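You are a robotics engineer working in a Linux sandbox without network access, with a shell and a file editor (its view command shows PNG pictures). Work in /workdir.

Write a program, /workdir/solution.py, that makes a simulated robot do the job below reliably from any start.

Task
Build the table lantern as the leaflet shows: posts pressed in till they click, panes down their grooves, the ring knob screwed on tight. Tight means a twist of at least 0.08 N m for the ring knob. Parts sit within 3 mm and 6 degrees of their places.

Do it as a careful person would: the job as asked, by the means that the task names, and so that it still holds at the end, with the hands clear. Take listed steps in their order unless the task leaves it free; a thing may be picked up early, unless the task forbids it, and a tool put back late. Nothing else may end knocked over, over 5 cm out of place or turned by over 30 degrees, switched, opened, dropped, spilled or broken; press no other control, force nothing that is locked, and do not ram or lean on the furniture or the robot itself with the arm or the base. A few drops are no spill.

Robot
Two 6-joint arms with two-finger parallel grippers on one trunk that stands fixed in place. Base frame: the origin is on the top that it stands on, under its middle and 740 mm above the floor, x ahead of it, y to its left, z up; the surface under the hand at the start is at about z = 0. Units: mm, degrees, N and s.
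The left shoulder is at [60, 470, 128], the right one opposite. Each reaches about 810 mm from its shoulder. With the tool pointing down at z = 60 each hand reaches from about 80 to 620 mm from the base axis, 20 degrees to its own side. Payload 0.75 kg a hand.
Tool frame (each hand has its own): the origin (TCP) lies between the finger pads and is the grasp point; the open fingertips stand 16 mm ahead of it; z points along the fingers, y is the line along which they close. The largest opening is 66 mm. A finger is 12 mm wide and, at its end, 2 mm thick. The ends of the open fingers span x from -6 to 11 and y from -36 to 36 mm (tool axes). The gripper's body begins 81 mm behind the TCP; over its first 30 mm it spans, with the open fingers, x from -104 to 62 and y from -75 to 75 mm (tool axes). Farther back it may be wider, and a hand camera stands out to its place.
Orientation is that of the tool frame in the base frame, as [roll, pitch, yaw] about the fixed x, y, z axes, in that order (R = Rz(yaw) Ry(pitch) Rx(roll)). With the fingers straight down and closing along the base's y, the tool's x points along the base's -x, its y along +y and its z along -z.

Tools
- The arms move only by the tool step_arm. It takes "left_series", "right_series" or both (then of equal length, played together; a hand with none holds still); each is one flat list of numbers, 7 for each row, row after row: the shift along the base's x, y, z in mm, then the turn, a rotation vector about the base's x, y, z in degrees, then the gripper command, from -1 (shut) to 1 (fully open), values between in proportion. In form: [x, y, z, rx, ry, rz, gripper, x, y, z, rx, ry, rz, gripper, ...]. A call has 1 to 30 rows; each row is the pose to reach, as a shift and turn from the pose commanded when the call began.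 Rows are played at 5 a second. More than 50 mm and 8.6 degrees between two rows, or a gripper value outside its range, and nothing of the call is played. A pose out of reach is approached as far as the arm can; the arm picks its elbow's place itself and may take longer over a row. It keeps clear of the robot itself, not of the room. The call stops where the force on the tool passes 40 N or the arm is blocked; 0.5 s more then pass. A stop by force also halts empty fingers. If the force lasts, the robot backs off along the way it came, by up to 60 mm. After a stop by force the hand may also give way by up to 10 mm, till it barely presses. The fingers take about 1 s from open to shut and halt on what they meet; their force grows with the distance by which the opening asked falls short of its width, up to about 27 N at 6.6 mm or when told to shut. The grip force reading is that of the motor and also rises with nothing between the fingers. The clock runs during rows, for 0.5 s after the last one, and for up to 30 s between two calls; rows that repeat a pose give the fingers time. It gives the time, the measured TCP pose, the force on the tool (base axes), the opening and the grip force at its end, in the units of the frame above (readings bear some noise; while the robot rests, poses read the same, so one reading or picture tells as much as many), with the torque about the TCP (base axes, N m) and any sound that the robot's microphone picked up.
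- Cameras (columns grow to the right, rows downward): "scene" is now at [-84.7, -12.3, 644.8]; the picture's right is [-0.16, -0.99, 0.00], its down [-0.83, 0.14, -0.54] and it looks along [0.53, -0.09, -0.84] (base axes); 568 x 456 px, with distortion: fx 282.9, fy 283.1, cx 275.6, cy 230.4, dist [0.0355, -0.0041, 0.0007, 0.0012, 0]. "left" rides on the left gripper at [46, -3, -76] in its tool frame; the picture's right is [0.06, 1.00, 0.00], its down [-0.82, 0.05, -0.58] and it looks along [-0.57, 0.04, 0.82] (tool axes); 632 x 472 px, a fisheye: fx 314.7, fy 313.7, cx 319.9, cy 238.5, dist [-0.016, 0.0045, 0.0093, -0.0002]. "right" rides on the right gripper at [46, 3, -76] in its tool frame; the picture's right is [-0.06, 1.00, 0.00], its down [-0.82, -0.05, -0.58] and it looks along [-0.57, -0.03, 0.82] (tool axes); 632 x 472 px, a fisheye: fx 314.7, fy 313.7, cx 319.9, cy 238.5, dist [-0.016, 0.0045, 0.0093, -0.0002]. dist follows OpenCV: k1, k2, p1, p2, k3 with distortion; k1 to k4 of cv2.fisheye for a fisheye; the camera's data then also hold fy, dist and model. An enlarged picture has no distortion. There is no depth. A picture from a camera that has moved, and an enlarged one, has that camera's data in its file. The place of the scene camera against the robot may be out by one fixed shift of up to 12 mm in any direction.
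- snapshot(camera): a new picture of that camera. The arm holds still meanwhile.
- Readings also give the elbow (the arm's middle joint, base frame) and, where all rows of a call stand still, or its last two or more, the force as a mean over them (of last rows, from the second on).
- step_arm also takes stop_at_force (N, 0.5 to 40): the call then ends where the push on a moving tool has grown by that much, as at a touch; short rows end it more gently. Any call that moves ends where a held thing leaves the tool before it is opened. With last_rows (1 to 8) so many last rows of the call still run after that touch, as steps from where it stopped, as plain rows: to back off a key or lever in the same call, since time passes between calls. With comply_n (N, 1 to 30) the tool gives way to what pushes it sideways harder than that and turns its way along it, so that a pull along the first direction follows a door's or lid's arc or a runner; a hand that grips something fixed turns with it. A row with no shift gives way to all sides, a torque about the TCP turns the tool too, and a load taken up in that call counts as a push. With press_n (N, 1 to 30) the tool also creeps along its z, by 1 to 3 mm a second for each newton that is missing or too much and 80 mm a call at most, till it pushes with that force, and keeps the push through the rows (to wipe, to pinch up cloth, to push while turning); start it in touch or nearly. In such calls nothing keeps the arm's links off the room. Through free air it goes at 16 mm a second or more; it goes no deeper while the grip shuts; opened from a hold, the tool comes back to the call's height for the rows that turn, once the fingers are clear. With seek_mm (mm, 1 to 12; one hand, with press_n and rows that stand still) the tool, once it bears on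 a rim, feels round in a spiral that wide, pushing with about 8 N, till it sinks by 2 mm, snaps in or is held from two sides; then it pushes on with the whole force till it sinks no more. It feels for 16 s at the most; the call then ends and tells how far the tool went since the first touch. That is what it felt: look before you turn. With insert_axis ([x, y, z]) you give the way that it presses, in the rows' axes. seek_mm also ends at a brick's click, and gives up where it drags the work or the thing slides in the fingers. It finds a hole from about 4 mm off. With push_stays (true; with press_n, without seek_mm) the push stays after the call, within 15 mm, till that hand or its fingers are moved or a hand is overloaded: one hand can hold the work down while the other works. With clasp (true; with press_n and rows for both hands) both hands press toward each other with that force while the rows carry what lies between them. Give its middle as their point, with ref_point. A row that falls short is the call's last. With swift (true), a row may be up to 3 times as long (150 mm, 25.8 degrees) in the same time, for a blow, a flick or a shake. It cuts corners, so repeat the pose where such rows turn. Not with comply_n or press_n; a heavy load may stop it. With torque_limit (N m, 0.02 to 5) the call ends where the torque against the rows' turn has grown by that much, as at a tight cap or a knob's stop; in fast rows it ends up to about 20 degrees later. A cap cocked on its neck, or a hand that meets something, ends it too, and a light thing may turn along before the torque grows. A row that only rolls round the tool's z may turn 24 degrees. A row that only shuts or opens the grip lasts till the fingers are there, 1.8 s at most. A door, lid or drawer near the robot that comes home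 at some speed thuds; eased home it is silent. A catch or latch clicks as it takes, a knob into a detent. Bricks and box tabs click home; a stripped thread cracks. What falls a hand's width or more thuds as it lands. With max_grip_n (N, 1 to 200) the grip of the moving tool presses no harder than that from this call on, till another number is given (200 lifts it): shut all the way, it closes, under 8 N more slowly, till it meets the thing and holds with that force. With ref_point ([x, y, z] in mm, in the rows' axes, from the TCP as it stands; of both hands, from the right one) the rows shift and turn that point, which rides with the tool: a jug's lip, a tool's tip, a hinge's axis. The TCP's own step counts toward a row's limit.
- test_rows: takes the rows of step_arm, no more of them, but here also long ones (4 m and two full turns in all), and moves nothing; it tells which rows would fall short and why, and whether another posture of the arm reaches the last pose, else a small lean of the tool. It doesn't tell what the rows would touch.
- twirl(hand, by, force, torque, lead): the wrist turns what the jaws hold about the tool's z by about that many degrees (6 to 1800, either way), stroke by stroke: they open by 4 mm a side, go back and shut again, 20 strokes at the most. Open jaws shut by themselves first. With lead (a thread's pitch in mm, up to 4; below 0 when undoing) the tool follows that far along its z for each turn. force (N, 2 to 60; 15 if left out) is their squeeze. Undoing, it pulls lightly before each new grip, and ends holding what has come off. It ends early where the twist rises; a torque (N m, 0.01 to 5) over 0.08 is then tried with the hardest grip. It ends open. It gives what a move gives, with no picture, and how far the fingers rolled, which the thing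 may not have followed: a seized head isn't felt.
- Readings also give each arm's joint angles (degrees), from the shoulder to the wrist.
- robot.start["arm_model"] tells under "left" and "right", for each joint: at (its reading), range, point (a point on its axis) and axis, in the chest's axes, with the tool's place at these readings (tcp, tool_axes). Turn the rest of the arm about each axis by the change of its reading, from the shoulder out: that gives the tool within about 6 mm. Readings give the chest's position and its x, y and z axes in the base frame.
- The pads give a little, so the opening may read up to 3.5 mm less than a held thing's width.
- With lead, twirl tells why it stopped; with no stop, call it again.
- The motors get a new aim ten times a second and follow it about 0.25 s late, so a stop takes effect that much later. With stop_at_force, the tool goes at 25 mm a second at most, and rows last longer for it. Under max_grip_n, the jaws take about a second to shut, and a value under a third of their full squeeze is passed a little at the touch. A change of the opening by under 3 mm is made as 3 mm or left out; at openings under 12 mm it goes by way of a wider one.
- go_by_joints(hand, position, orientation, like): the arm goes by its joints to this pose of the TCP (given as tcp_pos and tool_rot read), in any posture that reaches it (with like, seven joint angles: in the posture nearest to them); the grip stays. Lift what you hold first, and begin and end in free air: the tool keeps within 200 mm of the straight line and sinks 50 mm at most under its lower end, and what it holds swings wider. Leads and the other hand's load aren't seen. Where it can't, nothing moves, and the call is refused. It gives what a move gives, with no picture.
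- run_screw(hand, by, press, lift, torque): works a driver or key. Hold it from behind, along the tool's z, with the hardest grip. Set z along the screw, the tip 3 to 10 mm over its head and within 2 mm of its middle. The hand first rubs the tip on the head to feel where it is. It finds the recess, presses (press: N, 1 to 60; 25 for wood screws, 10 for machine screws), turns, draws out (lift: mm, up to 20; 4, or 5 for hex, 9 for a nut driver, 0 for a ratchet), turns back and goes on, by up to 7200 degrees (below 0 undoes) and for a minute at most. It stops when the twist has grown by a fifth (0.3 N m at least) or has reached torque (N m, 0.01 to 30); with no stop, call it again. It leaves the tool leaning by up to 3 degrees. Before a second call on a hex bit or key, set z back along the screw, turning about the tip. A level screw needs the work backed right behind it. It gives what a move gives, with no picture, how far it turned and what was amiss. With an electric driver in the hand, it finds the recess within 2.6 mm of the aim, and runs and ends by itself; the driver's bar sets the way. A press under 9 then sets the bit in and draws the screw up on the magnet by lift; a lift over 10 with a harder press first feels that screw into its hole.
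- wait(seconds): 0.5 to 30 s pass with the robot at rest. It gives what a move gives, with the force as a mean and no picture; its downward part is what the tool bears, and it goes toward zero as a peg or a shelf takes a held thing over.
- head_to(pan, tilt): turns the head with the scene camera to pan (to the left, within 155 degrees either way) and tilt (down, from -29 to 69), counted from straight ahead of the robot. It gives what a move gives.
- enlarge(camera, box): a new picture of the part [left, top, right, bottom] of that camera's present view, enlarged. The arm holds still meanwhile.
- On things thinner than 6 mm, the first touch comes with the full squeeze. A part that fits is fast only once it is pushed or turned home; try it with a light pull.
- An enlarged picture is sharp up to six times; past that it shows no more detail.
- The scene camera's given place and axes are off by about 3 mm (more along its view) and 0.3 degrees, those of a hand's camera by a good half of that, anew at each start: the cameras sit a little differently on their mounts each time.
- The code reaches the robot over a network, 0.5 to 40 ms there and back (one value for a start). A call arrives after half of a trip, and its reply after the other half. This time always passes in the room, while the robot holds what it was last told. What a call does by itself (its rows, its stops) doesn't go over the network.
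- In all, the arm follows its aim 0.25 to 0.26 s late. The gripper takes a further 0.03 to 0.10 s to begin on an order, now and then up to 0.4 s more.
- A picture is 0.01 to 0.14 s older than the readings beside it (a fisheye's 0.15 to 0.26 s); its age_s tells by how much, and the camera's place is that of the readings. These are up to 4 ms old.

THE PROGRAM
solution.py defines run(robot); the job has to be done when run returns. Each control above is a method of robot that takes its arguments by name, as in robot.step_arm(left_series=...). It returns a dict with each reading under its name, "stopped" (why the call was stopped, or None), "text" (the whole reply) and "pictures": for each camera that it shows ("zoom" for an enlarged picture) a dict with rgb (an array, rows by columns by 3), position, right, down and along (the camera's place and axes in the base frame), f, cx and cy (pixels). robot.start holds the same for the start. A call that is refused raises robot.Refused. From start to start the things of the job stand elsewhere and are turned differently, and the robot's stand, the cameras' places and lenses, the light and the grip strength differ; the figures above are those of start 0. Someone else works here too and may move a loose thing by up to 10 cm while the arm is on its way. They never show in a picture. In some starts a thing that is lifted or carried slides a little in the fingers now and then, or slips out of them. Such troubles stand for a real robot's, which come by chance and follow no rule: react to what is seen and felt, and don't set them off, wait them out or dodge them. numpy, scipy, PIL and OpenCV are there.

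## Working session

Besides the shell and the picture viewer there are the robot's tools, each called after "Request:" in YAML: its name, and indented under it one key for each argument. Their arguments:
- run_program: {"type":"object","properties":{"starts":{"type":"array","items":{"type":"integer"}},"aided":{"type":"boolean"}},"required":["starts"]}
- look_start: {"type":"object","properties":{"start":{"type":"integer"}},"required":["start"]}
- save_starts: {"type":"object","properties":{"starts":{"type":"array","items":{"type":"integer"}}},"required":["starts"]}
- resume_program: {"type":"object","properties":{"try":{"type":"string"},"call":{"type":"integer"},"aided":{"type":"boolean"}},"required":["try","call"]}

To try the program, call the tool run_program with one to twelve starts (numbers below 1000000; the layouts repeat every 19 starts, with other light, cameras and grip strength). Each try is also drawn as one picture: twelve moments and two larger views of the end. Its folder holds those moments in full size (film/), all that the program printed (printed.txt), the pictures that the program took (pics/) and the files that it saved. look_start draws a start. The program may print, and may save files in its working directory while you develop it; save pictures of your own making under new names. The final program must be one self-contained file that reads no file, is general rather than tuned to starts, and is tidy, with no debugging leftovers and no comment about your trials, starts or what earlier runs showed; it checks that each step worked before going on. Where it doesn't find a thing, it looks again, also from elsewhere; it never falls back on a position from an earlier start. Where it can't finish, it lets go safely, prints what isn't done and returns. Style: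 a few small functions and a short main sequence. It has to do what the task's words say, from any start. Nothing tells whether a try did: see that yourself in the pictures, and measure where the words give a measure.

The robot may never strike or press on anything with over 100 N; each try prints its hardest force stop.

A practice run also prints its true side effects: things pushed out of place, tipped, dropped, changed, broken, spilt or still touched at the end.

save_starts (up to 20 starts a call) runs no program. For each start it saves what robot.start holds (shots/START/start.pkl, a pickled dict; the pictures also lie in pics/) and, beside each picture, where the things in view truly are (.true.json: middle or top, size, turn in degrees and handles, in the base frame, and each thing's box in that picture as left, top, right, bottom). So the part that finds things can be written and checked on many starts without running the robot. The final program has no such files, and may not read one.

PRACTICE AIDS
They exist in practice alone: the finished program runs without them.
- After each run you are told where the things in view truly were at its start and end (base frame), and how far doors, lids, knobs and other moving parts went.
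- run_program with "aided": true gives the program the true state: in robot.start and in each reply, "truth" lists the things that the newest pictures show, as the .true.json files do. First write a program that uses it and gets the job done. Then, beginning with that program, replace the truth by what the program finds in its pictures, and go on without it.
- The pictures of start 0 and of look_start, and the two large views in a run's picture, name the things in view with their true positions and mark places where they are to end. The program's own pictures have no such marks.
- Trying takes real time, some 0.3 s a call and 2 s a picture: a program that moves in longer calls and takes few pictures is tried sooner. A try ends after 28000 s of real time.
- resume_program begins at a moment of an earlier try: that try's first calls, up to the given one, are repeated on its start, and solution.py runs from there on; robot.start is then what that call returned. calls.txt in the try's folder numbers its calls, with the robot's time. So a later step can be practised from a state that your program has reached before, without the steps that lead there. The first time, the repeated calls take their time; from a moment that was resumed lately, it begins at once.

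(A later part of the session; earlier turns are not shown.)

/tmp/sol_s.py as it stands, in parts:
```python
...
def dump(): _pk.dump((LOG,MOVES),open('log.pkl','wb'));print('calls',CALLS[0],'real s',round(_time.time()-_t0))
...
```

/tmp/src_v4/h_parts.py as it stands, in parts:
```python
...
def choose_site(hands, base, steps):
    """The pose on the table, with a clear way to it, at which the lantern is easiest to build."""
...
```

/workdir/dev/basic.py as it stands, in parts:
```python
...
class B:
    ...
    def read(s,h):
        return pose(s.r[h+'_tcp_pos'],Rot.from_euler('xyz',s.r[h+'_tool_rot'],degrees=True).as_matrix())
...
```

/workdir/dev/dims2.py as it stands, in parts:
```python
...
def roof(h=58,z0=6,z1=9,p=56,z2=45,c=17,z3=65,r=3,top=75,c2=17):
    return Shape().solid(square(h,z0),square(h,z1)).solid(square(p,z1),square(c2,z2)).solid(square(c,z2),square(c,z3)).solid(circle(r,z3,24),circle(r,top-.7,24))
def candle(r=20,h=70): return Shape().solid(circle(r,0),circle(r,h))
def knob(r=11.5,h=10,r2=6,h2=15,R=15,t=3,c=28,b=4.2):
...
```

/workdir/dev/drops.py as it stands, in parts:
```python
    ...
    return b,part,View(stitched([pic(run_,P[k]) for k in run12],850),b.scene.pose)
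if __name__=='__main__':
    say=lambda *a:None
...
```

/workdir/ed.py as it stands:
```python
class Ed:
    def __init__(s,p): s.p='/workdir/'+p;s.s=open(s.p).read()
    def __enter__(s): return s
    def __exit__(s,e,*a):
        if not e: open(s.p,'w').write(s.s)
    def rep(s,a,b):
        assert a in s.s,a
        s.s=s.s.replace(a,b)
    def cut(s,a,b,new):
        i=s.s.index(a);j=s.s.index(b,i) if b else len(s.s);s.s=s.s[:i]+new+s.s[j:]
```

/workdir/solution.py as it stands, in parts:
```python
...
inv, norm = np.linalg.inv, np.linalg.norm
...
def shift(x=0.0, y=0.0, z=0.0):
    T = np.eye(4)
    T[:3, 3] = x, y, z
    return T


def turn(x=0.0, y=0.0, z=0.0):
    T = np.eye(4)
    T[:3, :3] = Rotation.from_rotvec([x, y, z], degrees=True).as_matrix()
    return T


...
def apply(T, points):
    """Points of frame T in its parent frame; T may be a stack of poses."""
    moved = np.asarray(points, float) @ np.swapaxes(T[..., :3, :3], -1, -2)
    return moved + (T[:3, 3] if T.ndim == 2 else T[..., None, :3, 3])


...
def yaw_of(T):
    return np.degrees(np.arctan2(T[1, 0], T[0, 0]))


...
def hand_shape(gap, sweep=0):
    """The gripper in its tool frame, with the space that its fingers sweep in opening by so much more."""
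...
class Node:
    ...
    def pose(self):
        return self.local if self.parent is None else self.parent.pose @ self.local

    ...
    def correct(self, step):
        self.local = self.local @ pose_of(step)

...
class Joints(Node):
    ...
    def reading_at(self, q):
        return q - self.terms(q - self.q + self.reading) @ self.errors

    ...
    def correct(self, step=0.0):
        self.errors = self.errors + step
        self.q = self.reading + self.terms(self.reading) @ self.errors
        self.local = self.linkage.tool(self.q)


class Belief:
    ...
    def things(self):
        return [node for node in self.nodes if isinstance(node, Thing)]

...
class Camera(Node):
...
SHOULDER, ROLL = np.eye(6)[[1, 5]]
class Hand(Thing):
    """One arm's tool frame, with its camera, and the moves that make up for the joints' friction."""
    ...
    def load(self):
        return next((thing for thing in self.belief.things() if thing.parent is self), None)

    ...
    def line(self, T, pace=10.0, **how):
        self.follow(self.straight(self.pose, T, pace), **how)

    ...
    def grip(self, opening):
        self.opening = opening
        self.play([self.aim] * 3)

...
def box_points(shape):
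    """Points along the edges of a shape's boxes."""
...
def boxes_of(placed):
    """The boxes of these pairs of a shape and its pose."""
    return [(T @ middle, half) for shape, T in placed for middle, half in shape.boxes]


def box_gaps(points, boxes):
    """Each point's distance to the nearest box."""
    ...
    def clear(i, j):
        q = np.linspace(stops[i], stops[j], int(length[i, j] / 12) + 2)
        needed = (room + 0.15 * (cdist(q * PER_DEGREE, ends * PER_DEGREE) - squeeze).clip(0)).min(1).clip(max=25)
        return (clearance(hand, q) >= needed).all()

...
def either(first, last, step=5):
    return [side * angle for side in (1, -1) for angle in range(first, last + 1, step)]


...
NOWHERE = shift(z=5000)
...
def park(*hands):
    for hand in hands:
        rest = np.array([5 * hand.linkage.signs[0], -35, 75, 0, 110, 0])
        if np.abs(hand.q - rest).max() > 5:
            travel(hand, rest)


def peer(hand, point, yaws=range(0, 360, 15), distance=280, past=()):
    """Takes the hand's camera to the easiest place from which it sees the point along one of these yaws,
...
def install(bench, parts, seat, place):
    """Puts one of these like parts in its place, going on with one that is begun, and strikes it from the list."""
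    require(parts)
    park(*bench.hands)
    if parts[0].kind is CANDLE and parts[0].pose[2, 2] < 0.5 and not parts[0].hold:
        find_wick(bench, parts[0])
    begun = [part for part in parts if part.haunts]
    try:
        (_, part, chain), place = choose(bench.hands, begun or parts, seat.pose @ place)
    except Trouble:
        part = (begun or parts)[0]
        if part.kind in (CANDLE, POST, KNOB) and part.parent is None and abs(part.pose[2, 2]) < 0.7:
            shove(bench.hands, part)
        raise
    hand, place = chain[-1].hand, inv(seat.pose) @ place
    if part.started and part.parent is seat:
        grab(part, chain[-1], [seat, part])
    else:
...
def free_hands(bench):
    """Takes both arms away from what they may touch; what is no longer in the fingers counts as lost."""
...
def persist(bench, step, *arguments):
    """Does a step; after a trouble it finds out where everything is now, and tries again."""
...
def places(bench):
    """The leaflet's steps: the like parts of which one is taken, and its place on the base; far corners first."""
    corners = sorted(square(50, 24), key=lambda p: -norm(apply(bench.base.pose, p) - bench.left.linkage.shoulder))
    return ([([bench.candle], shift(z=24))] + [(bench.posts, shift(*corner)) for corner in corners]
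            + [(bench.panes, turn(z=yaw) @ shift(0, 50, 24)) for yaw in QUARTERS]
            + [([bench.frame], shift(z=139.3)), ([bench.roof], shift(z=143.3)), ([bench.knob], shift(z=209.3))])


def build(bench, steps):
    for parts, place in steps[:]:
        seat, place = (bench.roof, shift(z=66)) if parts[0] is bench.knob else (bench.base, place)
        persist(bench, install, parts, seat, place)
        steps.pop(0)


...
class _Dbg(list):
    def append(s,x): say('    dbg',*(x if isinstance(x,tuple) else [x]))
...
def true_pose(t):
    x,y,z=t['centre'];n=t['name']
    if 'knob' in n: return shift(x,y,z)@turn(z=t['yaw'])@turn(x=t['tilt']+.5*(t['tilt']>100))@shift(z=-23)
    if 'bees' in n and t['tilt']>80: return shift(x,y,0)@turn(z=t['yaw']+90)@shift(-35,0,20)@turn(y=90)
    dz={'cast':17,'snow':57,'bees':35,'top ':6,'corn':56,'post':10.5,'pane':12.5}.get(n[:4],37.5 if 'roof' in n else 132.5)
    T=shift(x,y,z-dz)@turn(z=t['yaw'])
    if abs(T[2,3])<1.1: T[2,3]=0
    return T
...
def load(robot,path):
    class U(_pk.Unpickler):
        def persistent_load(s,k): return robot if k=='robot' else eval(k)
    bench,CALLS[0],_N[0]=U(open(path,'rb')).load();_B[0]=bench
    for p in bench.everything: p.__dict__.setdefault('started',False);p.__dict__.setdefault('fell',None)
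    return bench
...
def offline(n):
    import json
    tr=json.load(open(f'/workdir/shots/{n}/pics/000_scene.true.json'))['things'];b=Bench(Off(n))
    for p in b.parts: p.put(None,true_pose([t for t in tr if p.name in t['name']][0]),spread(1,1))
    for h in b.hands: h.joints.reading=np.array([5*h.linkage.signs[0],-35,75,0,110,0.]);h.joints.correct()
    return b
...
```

```bash
cd /workdir && cat src/e_world.py; cat dev/site.py
```

```text
# ---------------------------------------------------------------- what is known of all poses

class Node:
    """A frame that rides on a parent frame. The belief holds the covariance of its error."""

    def __init__(self, belief, parent, local, cov):
        self.belief, self.parent, self.local = belief, parent, local
        self.at = slice(len(belief.cov), len(belief.cov) + len(cov))
        belief.cov = block_diag(belief.cov, cov)
        belief.nodes.append(self)

    @property
    def pose(self):
        return self.local if self.parent is None else self.parent.pose @ self.local

    def own_slopes(self):
        return np.eye(6)

    def slopes(self):
        """This frame's twist for a change of each of the belief's unknowns."""
        J = np.zeros((6, len(self.belief.cov))) if self.parent is None else carry(inv(self.local)) @ self.parent.slopes()
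        J[:, self.at] = self.own_slopes()
        return J

    def correct(self, step):
        self.local = self.local @ pose_of(step)

    def doubt(self, cov):
        self.belief.cov[self.at, self.at] += cov

    def put(self, parent, local, cov):
        """Forgets what was known of this frame."""
        self.parent, self.local = parent, local
        self.belief.cov[self.at] = self.belief.cov[:, self.at] = 0
        self.doubt(cov)

    def attach(self, parent):
        """Lets it ride on another frame from where it is now."""
        A = np.eye(len(self.belief.cov))
        self.local, A[self.at] = self.belief.relate(parent, self)
        self.parent, self.belief.cov = parent, A @ self.belief.cov @ A.T


class Joints(Node):
    """An arm's linkage, whose true angles differ from the readings by errors that depend on the posture."""

    def __init__(self, belief, linkage):
        spreads = np.repeat([1.3, 0.4, 0.4, 0.6], 6)
        super().__init__(belief, None, np.eye(4), np.diag(spreads ** 2))
        self.linkage, self.errors, self.reading, self.q = linkage, np.zeros(len(spreads)), None, None

    def terms(self, q):
        terms = np.ones(6), np.sin(np.radians(q)), np.cos(np.radians(q)), self.linkage.loads(q)
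        return np.hstack([np.diag(t) for t in terms])

    def reading_at(self, q):
        return q - self.terms(q - self.q + self.reading) @ self.errors

    def own_slopes(self):
        return self.linkage.slopes(self.q) @ self.terms(self.reading)

    def correct(self, step=0.0):
        self.errors = self.errors + step
        self.q = self.reading + self.terms(self.reading) @ self.errors
        self.local = self.linkage.tool(self.q)


class Belief:
    """A Kalman filter over the poses of the arms, the cameras and the things."""

    def __init__(self):
        self.nodes, self.cov = [], np.zeros((0, 0))

    def things(self):
        return [node for node in self.nodes if isinstance(node, Thing)]

    def relate(self, a, b):
        """The pose of b on a (None: the base frame), and its slopes."""
        if a is None:
            return b.pose, b.slopes()
        T = inv(a.pose) @ b.pose
        return T, b.slopes() - carry(inv(T)) @ a.slopes()

    def error(self, a, b):
        """The covariance of b's pose on a."""
        J = self.relate(a, b)[1]
        return J @ self.cov @ J.T

    def learn(self, a, b, measured, sureness):
        """Takes in a measured pose of b on a, with its inverse covariance."""
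        total = np.zeros(len(self.cov))
        for _ in range(3):
            T, J = self.relate(a, b)
            gain = self.cov @ J.T @ np.linalg.solve(np.eye(6) + sureness @ J @ self.cov @ J.T, sureness)
            step = gain @ (twist_of(inv(T) @ measured) + J @ total) - total
            total += step
            for node in self.nodes:
                node.correct(step[node.at])
        cov = self.cov - gain @ J @ self.cov
        self.cov = (cov + cov.T) / 2


class Thing(Node):
    def __init__(self, belief, name, shape, parent=None, local=np.eye(4), cov=np.zeros((6, 6))):
        super().__init__(belief, parent, local, cov)
        self.name, self.shape = name, shape

    def family(self):
        """Itself and the things that ride on it."""
        return [self] + [t for child in self.belief.things() if child.parent is self for t in child.family()]

    def slack(self):
        """The covariance of the twist by which it may have moved unseen."""
        return spread(1, 1)

    def whole(self):
        """Its shape with all that rides on it, but for what is transparent."""
        S = Shape()
        for thing in self.family():
            if thing is self or thing.shape.solids:
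                S.add(thing.shape, inv(self.pose) @ thing.pose)
        return S


def camera_pose(picture):
    T = shift(*picture['position'])
    T[:3, :3] = Rotation.from_matrix(np.array([picture[k] for k in ('right', 'down', 'along')]).T).as_matrix()
    return T


def stitched(tiles, f):
    """One picture of focal length f, put together from enlarged pictures of one camera."""
    starts = [-np.array([t['cx'], t['cy']]) * f / t['f'] for t in tiles]
    low = np.min(starts, 0)
    size = np.max([s + np.multiply(t['rgb'].shape[1::-1], f / t['f']) for s, t in zip(starts, tiles)], 0) - low
    rgb = np.zeros((int(size[1]), int(size[0]), 3), np.uint8)
    for start, t in zip(starts, tiles):
        move = np.c_[np.eye(2) * f / t['f'], start - low]
        cv2.warpAffine(t['rgb'], move, rgb.shape[1::-1], rgb, borderMode=cv2.BORDER_TRANSPARENT)
    return dict(rgb=rgb, f=f, cx=-low[0], cy=-low[1])


FOUND = 0.5     # the share of a thing's edges that a picture must show


class Camera(Node):
    def __init__(self, belief, robot, name, parent, local, cov):
        super().__init__(belief, parent, local, cov)
        self.robot, self.name, self.data = robot, name, robot.start['pictures'][name]

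    def view(self, points, f=0):
        """An enlarged picture of these points (None if they are out of sight), of focal length f if one is given."""
        p, size = apply(inv(self.pose), points), self.data['rgb'].shape[1::-1]
        off = np.hypot(p[:, 0], p[:, 1]) + 1e-9
        angle = np.arctan2(off, p[:, 2])
        radius = self.data['f'] * (angle if self.parent else np.tan(angle))
        pixels = (p[:, :2] * (radius / off)[:, None] + [self.data['cx'], self.data['cy']])[angle < 0.95]
        low, high = np.clip([pixels.min(0, initial=1e4), pixels.max(0, initial=0)], 0, size)
        if min(high - low) < 8:
            return None
        counts = np.ceil((high - low) / size * f / self.data['f']).clip(1).astype(int)
        boxes = [np.clip(low + (high - low) * np.add(cell, [[0], [1]]) / counts + [[-8], [8]], 0, size)
                 for cell in np.ndindex(*counts)]
        tiles = [self.robot.enlarge(camera=self.name, box=box.astype(int).ravel().tolist())['pictures']['zoom']
                 for box in boxes]
        if self.parent:
            self.parent.track(camera_pose(tiles[0]) @ inv(self.parent.mount), self.parent.joints.reading)
        return View(stitched(tiles, f) if f else tiles[0], self.pose)

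    def others(self, thing):
        return [(t.shape, t.pose) for t in self.belief.things() if t not in thing.family()]

    def see(self, view, thing, least=FOUND):
        """Fits the thing, with what rides on it, to the view and learns from that; tells whether it was found."""
        view.pose, shape = self.pose, thing.whole()
        cov = 3 * self.belief.error(self, thing) + spread(0.3, 0.2)
        found = fit(view, shape, thing.pose, cov, self.others(thing))
        if 0 < found.score < 0.75:
            moved = fit(view, shape, thing.pose, cov + thing.slack(), self.others(thing))
            if moved.score > max(found.score + 0.12, FOUND + 0.05):
                thing.doubt(thing.slack())
                found = moved
        return self.learn(thing, found, least)

    def learn(self, thing, found, least=FOUND):
        if found.score >= least:
            self.belief.learn(self, thing, inv(self.pose) @ found.pose, found.sureness / 12)
        return found.score >= least

    def discover(self, view, part):
        """Searches the whole view for a part that rests on the table; tells whether it was found."""
        view.pose = self.pose
        rest, found = search(view, part.whole(), part.rests(), self.others(part))
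        if found.score < part.kind.likeness:
            return False
        part.put(None, rest, turned(rest, spread([10, 10, 0.2], [0.1, 0.1, 6])))
        return self.learn(part, found)

    def guesses(self, view, part):
        """The few likeliest poses of a fallen part, each with its covariance."""
        others = self.others(part)
        view.leave_out(others)
        rest, flat = search(view, part.shape, part.rests(), others)
        ranked = [(found, 1, found.pose, spread(6, 6)) for found in search_fallen(view, part.shape, part.fell, others)]
        ranked.append((flat, 1.25, rest, spread([7, 7, 0.2], [0.1, 0.1, 5])))
        guesses = []
        for found, weight, T, cov in sorted(ranked, key=lambda c: c[1] * c[0].count * (0.35 - c[0].score)):
            corners = apply(T, box_points(part.shape)) if found.score > 0.42 else None
            if corners is not None and all(cdist(corners, apply(U, box_points(part.shape))).min(1).max() > 20 for U, _ in guesses):
                guesses.append((T, turned(T, cov, part.shape.middle)))
        return guesses[:3]

    def view_of(self, *things):
        """An enlarged picture of where the things may be."""
        points = []
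        for thing in things:
            unsure = 2.5 * np.sqrt(np.diag(self.belief.error(self, thing))[:3]) + 6
            points += [apply(thing.pose, thing.whole().points[::8] + unsure * corner)
                       for corner in itertools.product((-1, 1), repeat=3)]
        return self.view(np.vstack(points))

    def look(self, *things):
        """Looks at the things in one picture; tells for each whether it was found."""
        view = self.view_of(*things)
        return [view is not None and self.see(view, thing) for thing in things]
exec(open('/workdir/solution.py').read())
import warnings;warnings.simplefilter('ignore')
if not _os.environ.get('V'): say=lambda *a:None
for n in map(int,_sys.argv[1:]):
    t0=t1=_time.time();b=offline(n);here=b.base.pose;out=[]
    try:
        S=choose_site(b.hands,b.base,places(b));b.base.local=S;t1=_time.time()
        for parts,place in places(b):
            w,pl=choose(b.hands,parts,S@place);out.append('%s%.1f'%(''.join(h.hand.name[0] for h in w.holds),w.cost+effort(w.holds[-1].hand,leaving(w.part.kind,pl@w.holds[-1].pose))))
            w.part.put(b.base,inv(S)@pl,spread(1,1));parts.remove(w.part)
    except Trouble as e: out.append(str(e));S=b.base.pose
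    print(n,S[:2,3],(S-here)[:2,3],twist_of(S@inv(here))[5].round(),*out,'%.0fs %.0fs'%(t1-t0,_time.time()-t1),flush=True)
```

```bash
cd /workdir && export OMP_NUM_THREADS=1 OPENBLAS_NUM_THREADS=1 && cat > dev/kin.py <<'E'
# offline dry run of the whole job with perfect sight, on layouts mixed from the known ones
exec(open('/workdir/solution.py').read())
import warnings,json;warnings.simplefilter('ignore')
OUT=[]
def say(*a):
    s=' '.join(map(str,a))
    if _os.environ.get('V'): print(s,flush=True)
    if 'TROUBLE' in s: OUT.append(f'[{_N[0]}]'+s[8:].rsplit(' c',1)[0])
    if s.startswith(' way') and float(s.split()[1])>16: OUT.append(f'[{_N[0]}]way{s.split()[1]}')
TR={n:json.load(open(f'/workdir/shots/{n}/pics/000_scene.true.json'))['things'] for n in range(19)}
def gap(a,b):
    return min(box_gaps(apply(a.pose,box_points(a.shape))*[1,1,0]+[0,0,5],boxes_of([(b.shape,b.pose)])).min(),box_gaps(apply(b.pose,box_points(b.shape))*[1,1,0]+[0,0,5],boxes_of([(a.shape,a.pose)])).min())
def P(n,p): return true_pose([t for t in TR[n] if p.name in t['name']][0])
def layout(seed):
    r=np.random.default_rng(seed);b=offline(seed%19)
    if seed>=19:
        n=r.integers(19);off=P(n,b.pane_board)[:3,3]*[1,1,0]+[*r.normal(0,12,2),0]
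        done=[t for t in b.belief.things() if t.name=='robot']
        for p in b.parts: p.local=NOWHERE
        for p in [b.pane_board,b.parts[0],b.post_board,b.base,b.roof,b.frame,b.candle,b.knob]:
            for k in range(300):
                m=r.integers(19);T=shift(*(off-P(m,b.pane_board)[:3,3]*[1,1,0]))@P(m,p)
                if p is not b.pane_board: T=shift(*r.normal(0,8,2))@T
                if p in (b.base,b.roof,b.frame,b.candle,b.knob):
                    c=apply(T,p.shape.middle)*[1,1,0];T=shift(*c)@turn(z=r.uniform(0,360))@shift(*-c)@T
                p.local=T
                if all(gap(p,o)>25 for o in done[1:]) and box_gaps(apply(T,box_points(p.shape)),boxes_of([(done[0].shape,done[0].pose)])[1:]).min()>15 and T[0,3]>0: break
            done.append(p)
    for h in b.hands:
        h.joints.correct(r.normal(0,1,24)*np.repeat([1.0,.3,.3,.5],6))
    return b
def _follow(s,path,hold=1,free=True):
    s.joints.reading=s.joints.reading_at(path[-1]);s.joints.correct();s.joints.reading=s.joints.reading_at(path[-1]);s.joints.correct()
    if s.opening: _gap(s,s.opening)
def _gap(s,g): s.gap=g;s.shape=hand_shape(round(g,1))
def _grip(s,o):
    s.opening=o
    if o: _gap(s,o)
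Hand.follow=_follow;Hand.grip=_grip;Hand.play=lambda s,a:None;Hand.find_aim=lambda s:None
Camera.look=lambda s,*t:[True]*len(t)
_co=close_on
def close_on(part,hold): _gap(hold.hand,hold.grip.width-.8);_co(part,hold)
press_home=lambda h,p:None
def screw_on(hand,knob,roof,place):
    hand.joints.reading=hand.joints.reading+180*ROLL;hand.joints.correct()
    for z in (6,3,0): hand.line(roof.pose@place@shift(z=z)@turn(z=yaw_of(inv(roof.pose)@knob.pose))@inv(knob.local))
find=lambda b,first=0:park(*b.hands)
if __name__=='__main__':
  for n in map(int,_sys.argv[1:]):
    t0=_time.time();b=layout(n);OUT.clear();_N[0]=0;_print=print;here=b.base.pose[:2,3];res='ok'
    try:
        _ps=persist.__globals__['print']=lambda *a,**k:None if a[0]=='Trouble:' else _print(*a,**k)
        persist(b,move_base);build(b,places(b));free_hands(b)
    except Trouble: res='FAILED';_pk.dump(None,open('/tmp/x','wb'))
    print=_print
    print(n,res,here.round(),b.base.pose[:2,3].round(),'%.0fs'%(_time.time()-t0),*[f'{k}x{len(list(g))}' for k,g in itertools.groupby(OUT)],flush=True)
E
(timeout 560 python3 dev/kin.py 2 100 101 102 103 > /tmp/k1.txt 2>&1 &) ; timeout 560 python3 dev/kin.py 104 105 106 107 108 > /tmp/k2.txt 2>&1; cat /tmp/k1.txt /tmp/k2.txt | cut -c1-400
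```

```text
Traceback (most recent call last):
  File "/workdir/dev/kin.py", line 50, in <module>
    t0=_time.time();b=layout(n);OUT.clear();_N[0]=0;_print=print;here=b.base.pose[:2,3];res='ok'
                      ~~~~~~^^^
  File "/workdir/dev/kin.py", line 18, in layout
    done=[t for t in b.belief.things() if t.name=='robot']
                     ^^^^^^^^
AttributeError: 'Bench' object has no attribute 'belief'
```

```bash
cd /workdir && export OMP_NUM_THREADS=1 OPENBLAS_NUM_THREADS=1 && pkill -f kin.py; sed -i 's/b\.belief\.things/b.base.belief.things/' dev/kin.py && (timeout 560 python3 dev/kin.py 2 100 101 102 103 > /tmp/k1.txt 2>&1 &) ; timeout 560 python3 dev/kin.py 104 105 106 107 108 > /tmp/k2.txt 2>&1; cat /tmp/k1.txt /tmp/k2.txt | cut -c1-400
```

```text
2 ok [285.  95.] [250. 120.] 69s [5]way21.3x1 [7] the right hand has no place to look fromx1
100 ok [318.  29.] [260.  60.] 68s
101 ok [286.  36.] [220.  -0.] 70s [12]way25.5x1
102 ok [271.  10.] [220.  -0.] 58s [12]way21.5x1
104 ok [282.   6.] [270.  50.] 66s
105 ok [382.  73.] [260.  60.] 62s
106 ok [280. -53.] [190.  10.] 60s
107 ok [266.  83.] [266.  83.] 48s
108 ok [288. -37.] [270.  50.] 63s [12]way18.7x1
```

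```bash
cd /workdir && export OMP_NUM_THREADS=1 OPENBLAS_NUM_THREADS=1 && cp solution.py /tmp/sol_kin.py && sed 's#/workdir/solution.py#/tmp/sol_kin.py#' dev/kin.py > /tmp/kin.py && (nohup python3 /tmp/kin.py $(seq 110 149) > /tmp/k1.txt 2>&1 &) ; (nohup python3 /tmp/kin.py $(seq 150 189) > /tmp/k2.txt 2>&1 &); cat src/b2_parts.py
```

```text
def base_shape():
    S = Shape().solid(square(66, 4.5), square(66, 22.9)).outline(square(65, 24))
    S.solid(circle(24, 24), circle(24, 34)).outline(circle(20.6, 34))
    for x, y, _ in square(50, 0):
        S.outline(square(5.77, 24, x, y)).outline(square(4.77, 22.9, x, y))
    return S.box(66, 0, 24).box(20, 24, 34)


def candle_shape():
    return Shape().solid(circle(20, 0), circle(20, 70)).box(18, 0, 70).box(2, 70, 77)


def post_shape():
    S = Shape()
    for yaw in QUARTERS:
        S.add(Shape().solid(square(3, 0, 5, 5), square(3, 110.3, 5, 5), square(2.05, 115.3, 5.95, 5.95)), turn(z=yaw))
    return S.solid(square(4, -13.5), square(4, 122.4), square(2.2, 124.2)).box(8, 0, 115).box(4, -14, 124)


def pane_shape():
    """The glass hardly shows, so the edges are those of its print."""
    S = Shape()
    for half, angle in (((39.5, 52), 0), ((36.3, 48.9), 0), ((1, 30), 0), ((1, 30), 60), ((1, 30), 120)):
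        S.add(Shape().outline(square(half, 0), FLAT), shift(z=57) @ turn(x=90) @ turn(z=angle))
    return S.box((45.5, 1.5), 0, 114)


def frame_shape():
    S = Shape()
    for yaw in QUARTERS:
        bar = Shape().solid(square((61, 10.5), 0, 0, 50.5), square((61, 10.5), 12, 0, 50.5), edges=False)
        for half in (61, 40):
            bar.edge(np.array([half, half, 0.]), np.array([half, half, 12.]))
        S.add(bar.outline(square(4.4, 12, 50, 50)).box((61, 10.5), 0, 12, 0, 50.5), turn(z=yaw))
    for half, z in itertools.product((61, 40), (0, 12)):
        S.outline(square(half, z))
    return S


def roof_shape():
    S = Shape().solid(square(58, 8), square(58, 11)).solid(square(56, 11), square(17, 45))
    S.solid(square(16.9, 45), square(16.9, 66)).solid(circle(3, 66, 24), circle(3, 74.3, 24))
    return S.box(39, 0, 8).box(58, 8, 14).box(40, 14, 30).box(17, 30, 66).box(3, 66, 75)


def knob_shape():
    S = Shape().solid(circle(12, 0), circle(12, 9), circle(6.7, 14)).outline(circle(4.4, 0, 24))
    rings = [apply(shift(z=29) @ turn(y=a) @ shift(x=13.9), circle(2.95, 0, 16)) for a in range(0, 360, 15)]
    for ring, after in zip(rings, rings[1:] + rings[:1]):
        P, way = Shape().solid(ring, after), (after - ring).mean(0)
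        keep = np.abs(P.along @ way) > 0.9 * norm(way)
        P.points, P.along, P.faces, P.round = P.points[keep], P.along[keep], P.faces[keep], P.round[keep] | True
        S.add(P)
    return S.box(11, 0, 12).box((17, 3), 12, 46)


def board_shape(half, height, slot):
    S = Shape().solid(square(half, 0), square(half, height - 0.7), square(np.subtract(half, 0.7), height))
    for x in SLOTS:
        S.outline(square(slot, height, x))
    return S.box(half, 0, height)


def leaflet_shape():
    sheet = Shape().outline(square((210, 148), 0)).box((210, 148), -5, 0)
    return Shape().add(sheet, shift(0, -19, 135) @ turn(x=61.3)).box((210, 96), 0, 30)


@functools.lru_cache(64)
def hand_shape(gap, sweep=0):
    """The gripper in its tool frame, with the space that its fingers sweep in opening by so much more."""
    S = Shape()
    for side in (1, -1):
        tip, middle, root = (np.array([[x, side * (gap / 2 + y), z] for x in xs for y in np.add(ys, [0, sweep / 2])])
                             for xs, ys, z in FINGER)
        S.solid(tip, middle).solid(middle, root, edges=False)
    keep = S.points[:, 2] > -28
    S.points, S.along, S.faces, S.round = S.points[keep], S.along[keep], S.faces[keep], S.round[keep]
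    for half, x, front, back in (((20, 75), 0, -58, -100), ((80, 28), -36, -82, -135), ((36, 36), 0, -82, -235)):
        S.solid(square(half, front, x), square(half, back, x), edges=False)
    return S


def hand_balls(gap):
    """Balls (x, y, z, radius) that cover the gripper in its tool frame, the fingers' first."""
    z = np.r_[15.7, 8, 0, np.arange(-10, -70, -10)]
    xs, ys, zs = (np.array(v) for v in zip(*FINGER))
    balls = [np.c_[np.interp(-z, -zs, x), side * (gap / 2 + np.interp(-z, -zs, y)), z, 0 * z]
             for x in xs.T for y in ys.T for side in (1, -1)]
    balls += [[[0, y, -84, 22] for y in (-56, -28, 0, 28, 56)], [[x, 0, -108, 30] for x in (-86, -45, 0)]]
    return np.vstack([*balls, [[50, 0, -76, 15], [0, 0, -150, 38], [0, 0, -200, 38]]])


FLAT = np.array([[0, 0, 1], [0, 0, -1]])
QUARTERS = 0, 90, 180, 270
SLOTS = -75, -25, 25, 75
FINGER = ((-1.27, 8.58), (0, 1.4), 15.7), ((-16.1, 17.8), (3.65, 20.8), -30), ((-26, 25), (5, 28), -58)
```

```bash
cd /workdir && cat src/c_vision.py; sleep 400; cat /tmp/k1.txt /tmp/k2.txt | cut -c1-300
```

```text
# ---------------------------------------------------------------- fitting shapes to pictures

BINS = 12


class View:
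    """An undistorted picture, its camera's pose and, by direction, the edge nearest to each pixel."""

    def __init__(self, picture, pose):
        self.pose, self.rgb = pose, picture['rgb']
        self.f, self.centre = picture['f'], np.array([picture['cx'], picture['cy']])
        self.size = np.array(self.rgb.shape[1::-1])
        self.use(*find_edges(self.rgb))

    def use(self, place, angle):
        self.edges, self.angles = np.vstack([place, [[1e4, 1e4]]]).astype(np.float32), angle
        self.nearest = np.full((BINS, *self.rgb.shape[:2]), -1, np.int32)
        pixel = np.clip(np.rint(place).astype(int), 0, self.size - 1)
        for b in range(BINS):
            chosen = np.flatnonzero(np.abs((angle - b * 180 / BINS + 90) % 180 - 90) < 17)
            if len(chosen):
                index = np.full(self.rgb.shape[:2], -1, np.int32)
                index[pixel[chosen, 1], pixel[chosen, 0]] = chosen
                _, label = cv2.distanceTransformWithLabels((index < 0).astype(np.uint8), cv2.DIST_L2, 5,
                                                           labelType=cv2.DIST_LABEL_PIXEL)
                self.nearest[b] = index[index >= 0][label - 1]

    def leave_out(self, placed):
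        """Forgets the edges that these pairs of a shape and its pose account for."""
        keep = np.ones(len(self.angles), bool)
        for shape, T in placed:
            points, along = visible(self, shape, T, placed, 3000)
            pixels, ahead = (self.project(apply(T, p)) for p in (points, points + along))
            for (du, dv), near in zip(ahead - pixels, KDTree(self.edges[:-1]).query_ball_point(pixels, 3.5)):
                keep[near] &= np.abs(np.cos(np.radians(self.angles[near]) - np.arctan2(dv, du))) > 0.3
        self.use(self.edges[:-1][keep], self.angles[keep])

    def pixels(self, in_camera):
        return self.f * in_camera[..., :2] / np.maximum(in_camera[..., 2:], 1.0) + self.centre

    def project(self, points):
        return self.pixels(apply(inv(self.pose), points))

    def inside(self, pixels, margin=4):
        return ((pixels > margin) & (pixels < self.size - 1 - margin)).all(-1)

    def to_edge(self, pixels, normals):
        """The way from each pixel to the nearest edge that runs across its normal."""
        b = np.rint(np.arctan2(normals[..., 1], normals[..., 0]) * (BINS / np.pi)).astype(int) % BINS
        at = np.clip(pixels + 0.5, 0, self.size - 1).astype(int)
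        return self.edges[self.nearest[b, at[..., 1], at[..., 0]]] - pixels


def find_edges(rgb):
    """Sub-pixel places of a picture's colour edges and the directions of their normals."""
    smooth = cv2.GaussianBlur(np.log(rgb.astype(np.float32) + 25), (0, 0), 1.0)
    gx, gy = (cv2.Scharr(smooth, -1, *d, scale=1 / 32) for d in ((1, 0), (0, 1)))
    xx, xy, yy = ((a * b).mean(2) for a, b in ((gx, gx), (gx, gy), (gy, gy)))
    strength = np.sqrt((xx + yy + np.hypot(xx - yy, 2 * xy)) / 2)
    xx, xy, yy = (cv2.GaussianBlur(m, (0, 0), 1.2) for m in (xx, xy, yy))
    angle = np.arctan2(2 * xy, xx - yy) / 2
    u, v = np.meshgrid(*(np.arange(n, dtype=np.float32) for n in rgb.shape[1::-1]))
    nu, nv = np.cos(angle), np.sin(angle)
    before, after = (cv2.remap(strength, u + s * nu, v + s * nv, cv2.INTER_LINEAR,
                               borderMode=cv2.BORDER_REPLICATE) for s in (-1, 1))
    clear = np.hypot(xx - yy, 2 * xy) > 0.7 * (xx + yy)
    on = (strength > before) & (strength >= after) & clear & (strength > max(0.012, 3 * np.median(strength)))
    step = (after - before)[on] / (2 * (2 * strength - before - after)[on])
    return np.c_[u[on] + step * nu[on], v[on] + step * nv[on]], np.degrees(angle[on])


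def visible(view, shape, T, others, most):
    """Edge points and their directions, in the shape's frame, that the view shows of it at pose T."""
    eye = (inv(T) @ view.pose)[:3, 3]
    sight = shape.points - eye
    sight /= norm(sight, axis=1, keepdims=True)
    first, second = np.einsum('nij,nj->in', shape.faces, sight)
    edge_on = (shape.faces.prod(1).sum(1) < -0.99) & (np.abs(first) < 0.22)
    keep = (~shape.round | (first * second < 0)) & ~edge_on & (norm(np.cross(shape.along, sight), axis=1) > 0.1)
    keep &= view.inside(view.project(apply(T, shape.points))) & (apply(inv(view.pose) @ T, shape.points)[:, 2] > 20)
    index = np.flatnonzero(keep)[::1 + keep.sum() // (6 * most)]
    for other, place in ((shape, T), *others):
        into = inv(place) @ T
        index = index[~other.hides(apply(into, eye), apply(into, shape.points[index]))]
    cell = (view.project(apply(T, shape.points[index])) // 4).astype(int)
    index = index[np.sort(np.unique(cell @ [1, 4096], return_index=True)[1])]
    index = index[np.linspace(0, len(index) - 1, min(most, len(index))).astype(int)]
    return shape.points[index], shape.along[index]


def misfit(view, samples, poses, slopes=True):
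    """For each pose and edge point: the distance to the picture's edge, its part along the normal,
    and how that part changes with a twist of the shape."""
    points, along = (s.astype(np.float32) for s in samples)
    M = (inv(view.pose) @ poses).astype(np.float32)
    back = M[:, :3, :3].transpose(0, 2, 1)
    p, d = points @ back + M[:, None, :3, 3], along @ back
    depth = np.maximum(p[..., 2:], 1.0)
    ray = p[..., :2] / depth
    normal = (d[..., :2] - ray * d[..., 2:])[..., ::-1] * np.float32([-1, 1])
    normal /= np.hypot(normal[..., :1], normal[..., 1:]) + 1e-9
    way = view.to_edge(view.f * ray + view.centre.astype(np.float32), normal)
    across = (way * normal).sum(-1)
    distance = np.maximum(np.abs(across), np.hypot(way[..., 0], way[..., 1]) - 1.5)
    if not slopes:
        return distance
    pull = (np.concatenate([normal, -(normal * ray).sum(-1, keepdims=True)], -1) * (view.f / depth)) @ M[:, :3, :3]
    return distance, across, np.concatenate([pull, np.radians(np.cross(points, pull))], -1)


def poses_of(T, twists):
    P = np.tile(np.eye(4), (len(twists), 1, 1))
    P[:, :3, :3] = Rotation.from_rotvec(twists[:, 3:], degrees=True).as_matrix()
    P[:, :3, 3] = twists[:, :3]
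    return T @ P


def match(distance, reach):
    """The share of the edge points that lie within about this reach (pixels) of an edge."""
    return np.exp(-(distance / reach) ** 2 / 2).mean(1)


def descend(view, samples, T, prior, twists, reaches):
    """Draws each of the twists of T to the edges within ever shorter reach."""
    for reach in reaches:
        distance, across, slope = (x.astype(float) for x in misfit(view, samples, poses_of(T, twists)))
        weight = 1 / (1 + (distance / reach) ** 2) ** 2
        pull = (slope * weight[..., None]).transpose(0, 2, 1) / (reach ** 2 * max(1, distance.shape[1] / 150))
        sureness = pull @ slope
        twists = twists + np.linalg.solve(sureness + prior, pull @ across[..., None] - prior @ twists[..., None])[..., 0]
    return twists, match(distance, reach), sureness


Fit = collections.namedtuple('Fit', 'pose score sureness count', defaults=(0.0, None, 0))


def fit(view, shape, T, cov, others, tries=2500):
    """The shape's pose near T, the share of its edges found there, the pose's inverse covariance and the number
    of edge points in view; cov is the covariance of T's error as a twist in the shape's frame."""
    samples, prior, random = visible(view, shape, T, others, 200), inv(cov), np.random.default_rng(0)
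    if len(samples[0]) < 20:
        return Fit(T)
    slope = misfit(view, samples, T[None])[2][0]
    reach = np.clip(np.sqrt(np.mean((slope @ cov * slope).sum(1))) / 4, 2, 14)
    twists = random.multivariate_normal(np.zeros(6), cov, tries, method='cholesky')
    score = match(misfit(view, [s[::2] for s in samples], poses_of(T, twists), False), reach)
    twists = np.vstack([np.zeros(6), twists[np.argsort(-score)[:60]]])
    twists, score, _ = descend(view, samples, T, prior, twists, np.geomspace(1.5 * reach, 1.5, 9))
    for count in (40, 20):
        best = twists[np.argmax(score - 0.004 * (twists @ prior * twists).sum(1))]
        samples = visible(view, shape, T @ pose_of(best), others, 500)
        if len(samples[0]) < 20:
            return Fit(T)
        sureness = descend(view, samples, T, prior, best[None], [4.0])[2][0]
        twists = np.vstack([best, random.multivariate_normal(best, inv(sureness / 30 + prior), count, method='cholesky')])
        twists, score, sureness = descend(view, samples, T, prior, twists, [3, 2, 1.5, 1, 1, 1])
    i = np.argmax(score - 0.004 * (twists @ prior * twists).sum(1))
    return Fit(T @ pose_of(twists[i]), score[i], sureness[i], len(samples[0]))


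def likely_poses(view, shape, rests, spots):
    """These poses, each moved to where it suits the view best within 80 mm of each spot; the likeliest first."""
    steps, likely = np.array(list(itertools.product(range(-78, 80, 4), repeat=2))), []
    for (x, y), rest in itertools.product(spots, rests):
        poses = np.tile(shift(x, y) @ rest, (len(steps), 1, 1))
        samples = visible(view, shape, poses[0], (), 64)
        if len(samples[0]) >= 20:
            poses[:, :2, 3] += steps
            poses = poses[np.argsort(-match(misfit(view, [s[::4] for s in samples], poses, False), 3.5))[:80]]
            score = match(misfit(view, samples, poses, False), 3.5)
            likely.append((score.max(), poses[score.argmax()]))
    return [T for _, T in sorted(likely, key=lambda c: -c[0])[:200]]


def search_fallen(view, shape, spot, others):
    """Fits of a shape that has fallen near a spot, where it may lean on others or lie on them."""
    corners, boxes, fits = box_points(shape), boxes_of(others), []
    rests = poses_of(np.eye(4), np.c_[np.zeros((1500, 3)), Rotation.random(1500, 0).as_rotvec(degrees=True)])
    rests[:, :3, 3] = -np.c_[(rests[:, :3, :3] @ shape.middle)[:, :2], apply(rests, corners)[..., 2].min(1)]
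    for T in likely_poses(view, shape, rests, square(80, 0, *spot[:2])[:, :2])[:40]:
        for _ in range(2):
            sight = view.pose[:3, 3] - apply(T, shape.middle)
            sight = np.r_[sight / norm(sight), 0, 0, 0]
            nearer = poses_of(np.eye(4), np.outer(np.arange(0, 200, 3), sight)) @ T
            T = nearer[np.argmax(box_gaps(apply(nearer, corners), boxes).min(1) > -3)]
            found = fit(view, shape, T, turned(T, spread(4, 6) + np.outer(sight, sight) * 200, shape.middle), others, 400)
            T = found.pose
            if found.score < 0.35:
                break
        if box_gaps(apply(T, corners), boxes).min() > -7:
            fits.append(found)
    return fits


def search(view, shape, rests, others):
    """Where on the table, and in which of these resting poses, a shape fits best; and that fit."""
    likely = [T for T in likely_poses(view, shape, rests, itertools.product(range(20, 680, 160), range(-480, 481, 160)))
              if box_gaps(apply(T, shape.points.mean(0, keepdims=True)), boxes_of(others)) > 1]
    fits = [(T, fit(view, shape, T, turned(T, spread([3, 3, 6], [0.7, 0.7, 5])), others, 200)) for T in likely[:16]]
    return max(fits, key=lambda c: c[1].score, default=(None, Fit(None)))
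Traceback (most recent call last):
  File "/tmp/kin.py", line 53, in <module>
    persist(b,move_base);build(b,places(b));free_hands(b)
                         ~~~~~^^^^^^^^^^^^^
  File "<string>", line 1792, in build
  File 103 ok [251. -80.] [200.   0.] 73s
 File "<string>", line 1867, in g
  File "<string>", line 1696, in install
  File "<string>", line 1425, in find_wick
  File "<string>", line 679, in view
AttributeError: 'Off' object has no attribute 'enlarge'
150 ok [341. -99.] [280.  30.] 70s
151 ok [255. -16.] [270.  60.] 62s
152 ok [356.  -9.] [280.  30.] 61s
153 ok [372.  19.] [260.  60.] 57s [6] the right hand has no place to look fromx1
154 ok [392.  51.] [270.  60.] 56s [12]way17.4x1
155 ok [269. 105.] [269. 105.] 65s [5]way16.3x1 [7] the right hand has no place to look fromx1 [9] the right hand has no place to look fromx1
156 ok [278. -59.] [240.  60.] 81s [9] the right hand has no place to look fromx1
```

```bash
cd /workdir && export OMP_NUM_THREADS=1 OPENBLAS_NUM_THREADS=1 && python3 - <<'E'
from ed import Ed
with Ed('dev/kin.py') as e:
    e.rep("press_home=lambda h,p:None","""press_home=lambda h,p:None
def find_wick(bench,candle):
    hand=bench.left if candle.pose[1, 3] > 0 else bench.right;OUT.append('lying')
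    peer(hand, apply(candle.pose, [0, 0, 35]), yaw_of(candle.pose @ turn(y=-90)) + np.array([0, 180, *either(15, 165, 150)]), 240)""")
E
pkill -f kin.py; cp /tmp/k2.txt /tmp/k0.txt; sed 's#/workdir/solution.py#/tmp/sol_kin.py#' dev/kin.py > /tmp/kin.py && (nohup python3 /tmp/kin.py $(seq 110 149) > /tmp/k3.txt 2>&1 &) ; (nohup python3 /tmp/kin.py $(seq 158 197) > /tmp/k4.txt 2>&1 &); sleep 570
```

```text
(no output)
```

```bash
cd /workdir && for d in runs/0{1,2}[0-9]_start* runs/043*; do [ -f $d/log.txt ] && grep -H "left the tool" $d/log.txt | grep TROUBLE | cut -c1-120 | while read l; do c=$(grep -B400 -F "${l#*:}" $d/log.txt | grep "^== " | tail -1 | cut -d' ' -f2,3); echo "$(basename $d) $c"; done; done; ls -d runs/0[012]* | sed 's/_start.*//' | uniq -c | tr '\n' ' '
```

```text
026_start5 11 roof
028_start14 9 pane
028_start7 10 top
028_start9 4 post
043_start22 7 pane
043_start22 10 top
043_start25 1 candle
      1 runs/002       1 runs/003       1 runs/004       1 runs/005       1 runs/006       1 runs/007       1 runs/008       1 runs/009       1 runs/010       1 runs/011       1 runs/012       1 runs/013       1 runs/014       1 runs/015       1 runs/016       1 runs/017       1 runs/018       1 runs/019       1 runs/020       1 runs/021       1 runs/022       1 runs/023      12 runs/024       7 runs/025       2 runs/026       4 runs/027       8 runs/028       1 runs/029 
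```

```bash
sleep 575
```

```text
(no output)
```

```bash
sleep 575
```

```text
(no output)
```

```bash
sleep 500; cat /tmp/k3.txt /tmp/k4.txt | sed 's/ \[[0-9]*\] the \(right\|left\) hand has no place to look fromx1/ np/g' | cut -c1-250 | awk '{n++} NF>8 || !/ok/ {print} END{print n}' | grep -v "s np$" | tail -50
```

```text
112 FAILED [282.  46.] [282.  46.] 79s [0] there is no place for the lantern that the hands reachx7 [0] giving upx1
113 FAILED [396.  42.] [396.  42.] 112s [0] there is no place for the lantern that the hands reachx7 [0] giving upx1
116 FAILED [210.  83.] [240.  60.] 49s [4]way17.1x1 [5] no hand can bring the post to its placex7 [5] giving upx1
136 FAILED [226. -35.] [226. -35.] 62s [0] there is no place for the lantern that the hands reachx7 [0] giving upx1
142 ok [233. -57.] [240.  60.] 50s lyingx1 np
166 FAILED [300. -75.] [300. -75.] 106s [0] there is no place for the lantern that the hands reachx7 [0] giving upx1
65
```

```bash
cd /workdir && export OMP_NUM_THREADS=1 OPENBLAS_NUM_THREADS=1 && cat > /tmp/t2.py <<'E'
__name__='x';exec(open('/workdir/dev/kin.py').read())
say=lambda *a:print(*a) if 'dbg' in str(a[0]) else None
for n in map(int,_sys.argv[1:]):
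    b=layout(n);print('#',n,*[f'{p.name[:7]}{p.pose[:2,3].round().astype(int)}{yaw_of(p.pose):.0f}' for p in b.parts],b.left.q-b.left.joints.reading)
    try: choose_site(b.hands,b.base,places(b))
    except Trouble as e: print(e)
E
python3 /tmp/t2.py 112 113 136 166 116 2>&1 | awk '/^#/{p=1;print;next} /inf| 0 \[/{if(p)print;p=0;next} {l=$0}' | cut -c1-260; python3 - <<'E'
import json
for n in range(19):
    tr=json.load(open(f'/workdir/shots/{n}/pics/000_scene.true.json'))['things']
    print(n,*[f"{k[:5]}{[int(v) for v in t['centre'][:2]]}{t['yaw']:.0f}" for k in ('leaflet','lantern base','post board','pane board','roof','top frame','candle','knob') for t in tr if k in t['name']])
E
```

```text
# 112 leaflet[581 -26]-90 base[282  46]180 post bo[187 310]-111 pane bo[382 293]-94 roof[ 371 -218]72 top fra[ 136 -207]-123 candle[ 249 -399]147 ring kn[  13 -218]-144 [ 0.3 -1.2 -2.4 -0.6 -1.2  0.7]
    dbg ring knob [inf] 0 [281.7  46.5]
# 113 leaflet[612 114]-91 base[396  42]-129 post bo[180 135]-60 pane bo[427 290]-97 roof[ 430 -154]124 top fra[ 186 -221]-164 candle[ 360 -266]114 ring kn[  50 -206]-178 [-1.  -1.3  0.2  0.5  0.3 -0.8]
    dbg ring knob [inf] 0 [396.3  41.7]
# 136 leaflet[589  64]-93 base[226 -35]-109 post bo[106 198]-100 pane bo[386 230]-94 roof[ 422 -283]-18 top fra[ 236 -210]-23 candle[412 -66]87 ring kn[  28 -193]175 [ 1.5 -1.3 -0.8 -2.2  1.5  2.1]
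    dbg ring knob [inf] 0 [225.8 -34.5]
# 166 leaflet[579 -29]-91 base[300 -75]123 post bo[200  96]-100 pane bo[400 172]-96 roof[ 377 -311]149 top fra[ 227 -259]-118 candle[ 227 -426]-55 ring kn[  34 -325]-110 [-0.5  0.3 -0.8 -1.5 -1.   0.1]
    dbg ring knob [inf] 0 [300.1 -75.2]
# 116 leaflet[441  89]-90 base[210  83]161 post bo[  4 246]-125 pane bo[254 329]-99 roof[ 270 -200]-64 top fra[112 -99]167 candle[ 263 -347]-112 ring kn[  77 -310]145 [-0.9  1.6 -2.3  0.1  1.6  0.6]
    dbg post [ 5.2  8.7 22.8  inf] 193 [240.  90.]
0 leafl[617, 22]-92 lante[307, -36]-45 post [234, 238]-111 pane [422, 222]-92 roof[259, -427]37 top f[317, -221]-82 candl[157, -289]-110 knob[462, -111]93
1 leafl[520, 34]-86 lante[218, 14]-43 post [136, 302]-113 pane [310, 255]-97 roof[253, -183]-93 top f[245, -374]4 candl[422, -267]101 knob[107, -148]148
2 leafl[525, 41]-89 lante[285, 95]-136 post [33, 186]-111 pane [316, 342]-94 roof[324, -94]125 top f[156, -90]102 candl[78, -316]-105 knob[290, -221]-143
3 leafl[581, 10]-89 lante[212, 26]39 post [154, 246]-124 pane [371, 300]-99 roof[375, -184]-60 top f[139, -179]-176 candl[195, -303]161 knob[392, -331]67
4 leafl[450, -57]-91 lante[157, 11]-2 post [58, 242]-100 pane [254, 317]-93 roof[228, -175]-99 top f[253, -344]158 candl[98, -161]-22 knob[291, 91]-7
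5 leafl[617, 126]-93 lante[305, 98]95 post [237, 303]-108 pane [421, 291]-96 roof[473, -305]-178 top f[356, -97]-144 candl[180, -242]-21 knob[231, -374]-116
6 leafl[612, 64]-90 lante[302, 104]15 post [238, 333]-122 pane [413, 303]-92 roof[427, -212]-90 top f[144, -266]143 candl[432, 13]-107 knob[344, -80]131
7 leafl[572, 24]-91 lante[291, 15]-20 post [125, 175]-100 pane [395, 220]-89 roof[451, -326]-107 top f[238, -168]-93 candl[194, -277]60 knob[8, -264]-42
8 leafl[576, 9]-90 lante[210, -43]-71 post [106, 169]-125 pane [365, 252]-83 roof[397, -88]93 top f[122, -264]151 candl[319, -227]-103 knob[251, -175]-28
9 leafl[629, -113]-90 lante[357, -45]167 post [181, 172]-71 pane [415, 152]-89 roof[446, -255]-94 top f[293, -206]-95 candl[207, -402]114 knob[139, -209]-95
10 leafl[521, -30]-90 lante[215, -37]12 post [126, 163]-77 pane [295, 175]-99 roof[338, -228]-96 top f[155, -259]15 candl[222, -386]-31 knob[348, -470]-30
11 leafl[578, 75]-88 lante[329, 97]-155 post [97, 188]-60 pane [364, 347]-97 roof[380, -185]-67 top f[207, -82]-5 candl[238, -221]-131 knob[359, -372]157
12 leafl[624, -11]-90 lante[369, -23]-77 post [232, 220]-92 pane [384, 217]-87 roof[450, -230]-90 top f[312, -208]-94 candl[461, -337]68 knob[182, -196]-59
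13 leafl[631, -47]-89 lante[316, 10]-103 post [142, 159]-100 pane [397, 254]-96 roof[332, -150]179 top f[104, -191]-29 candl[309, -414]48 knob[446, -304]160
14 leafl[627, -77]-90 lante[375, 17]2 post [172, 109]-113 pane [421, 260]-93 roof[369, -397]21 top f[376, -181]-9 candl[245, -219]177 knob[61, -145]47
15 leafl[621, 70]-90 lante[361, 50]-21 post [171, 278]-102 pane [434, 320]-89 roof[365, -207]-71 top f[181, -172]96 candl[433, -353]135 knob[314, -348]39
16 leafl[556, 74]-91 lante[208, 49]-147 post [178, 288]-100 pane [356, 299]-74 roof[313, -218]148 top f[103, -197]48 candl[249, -409]-108 knob[177, -382]-132
17 leafl[574, 28]-89 lante[181, 35]-17 post [131, 241]-92 pane [389, 157]-88 roof[356, -363]165 top f[327, -154]-144 candl[209, -288]-137 knob[132, -313]27
18 leafl[624, 6]-91 lante[287, -36]-116 post [216, 242]-84 pane [405, 213]-78 roof[453, -297]107 top f[287, -247]179 candl[244, -462]-78 knob[239, -408]141
```

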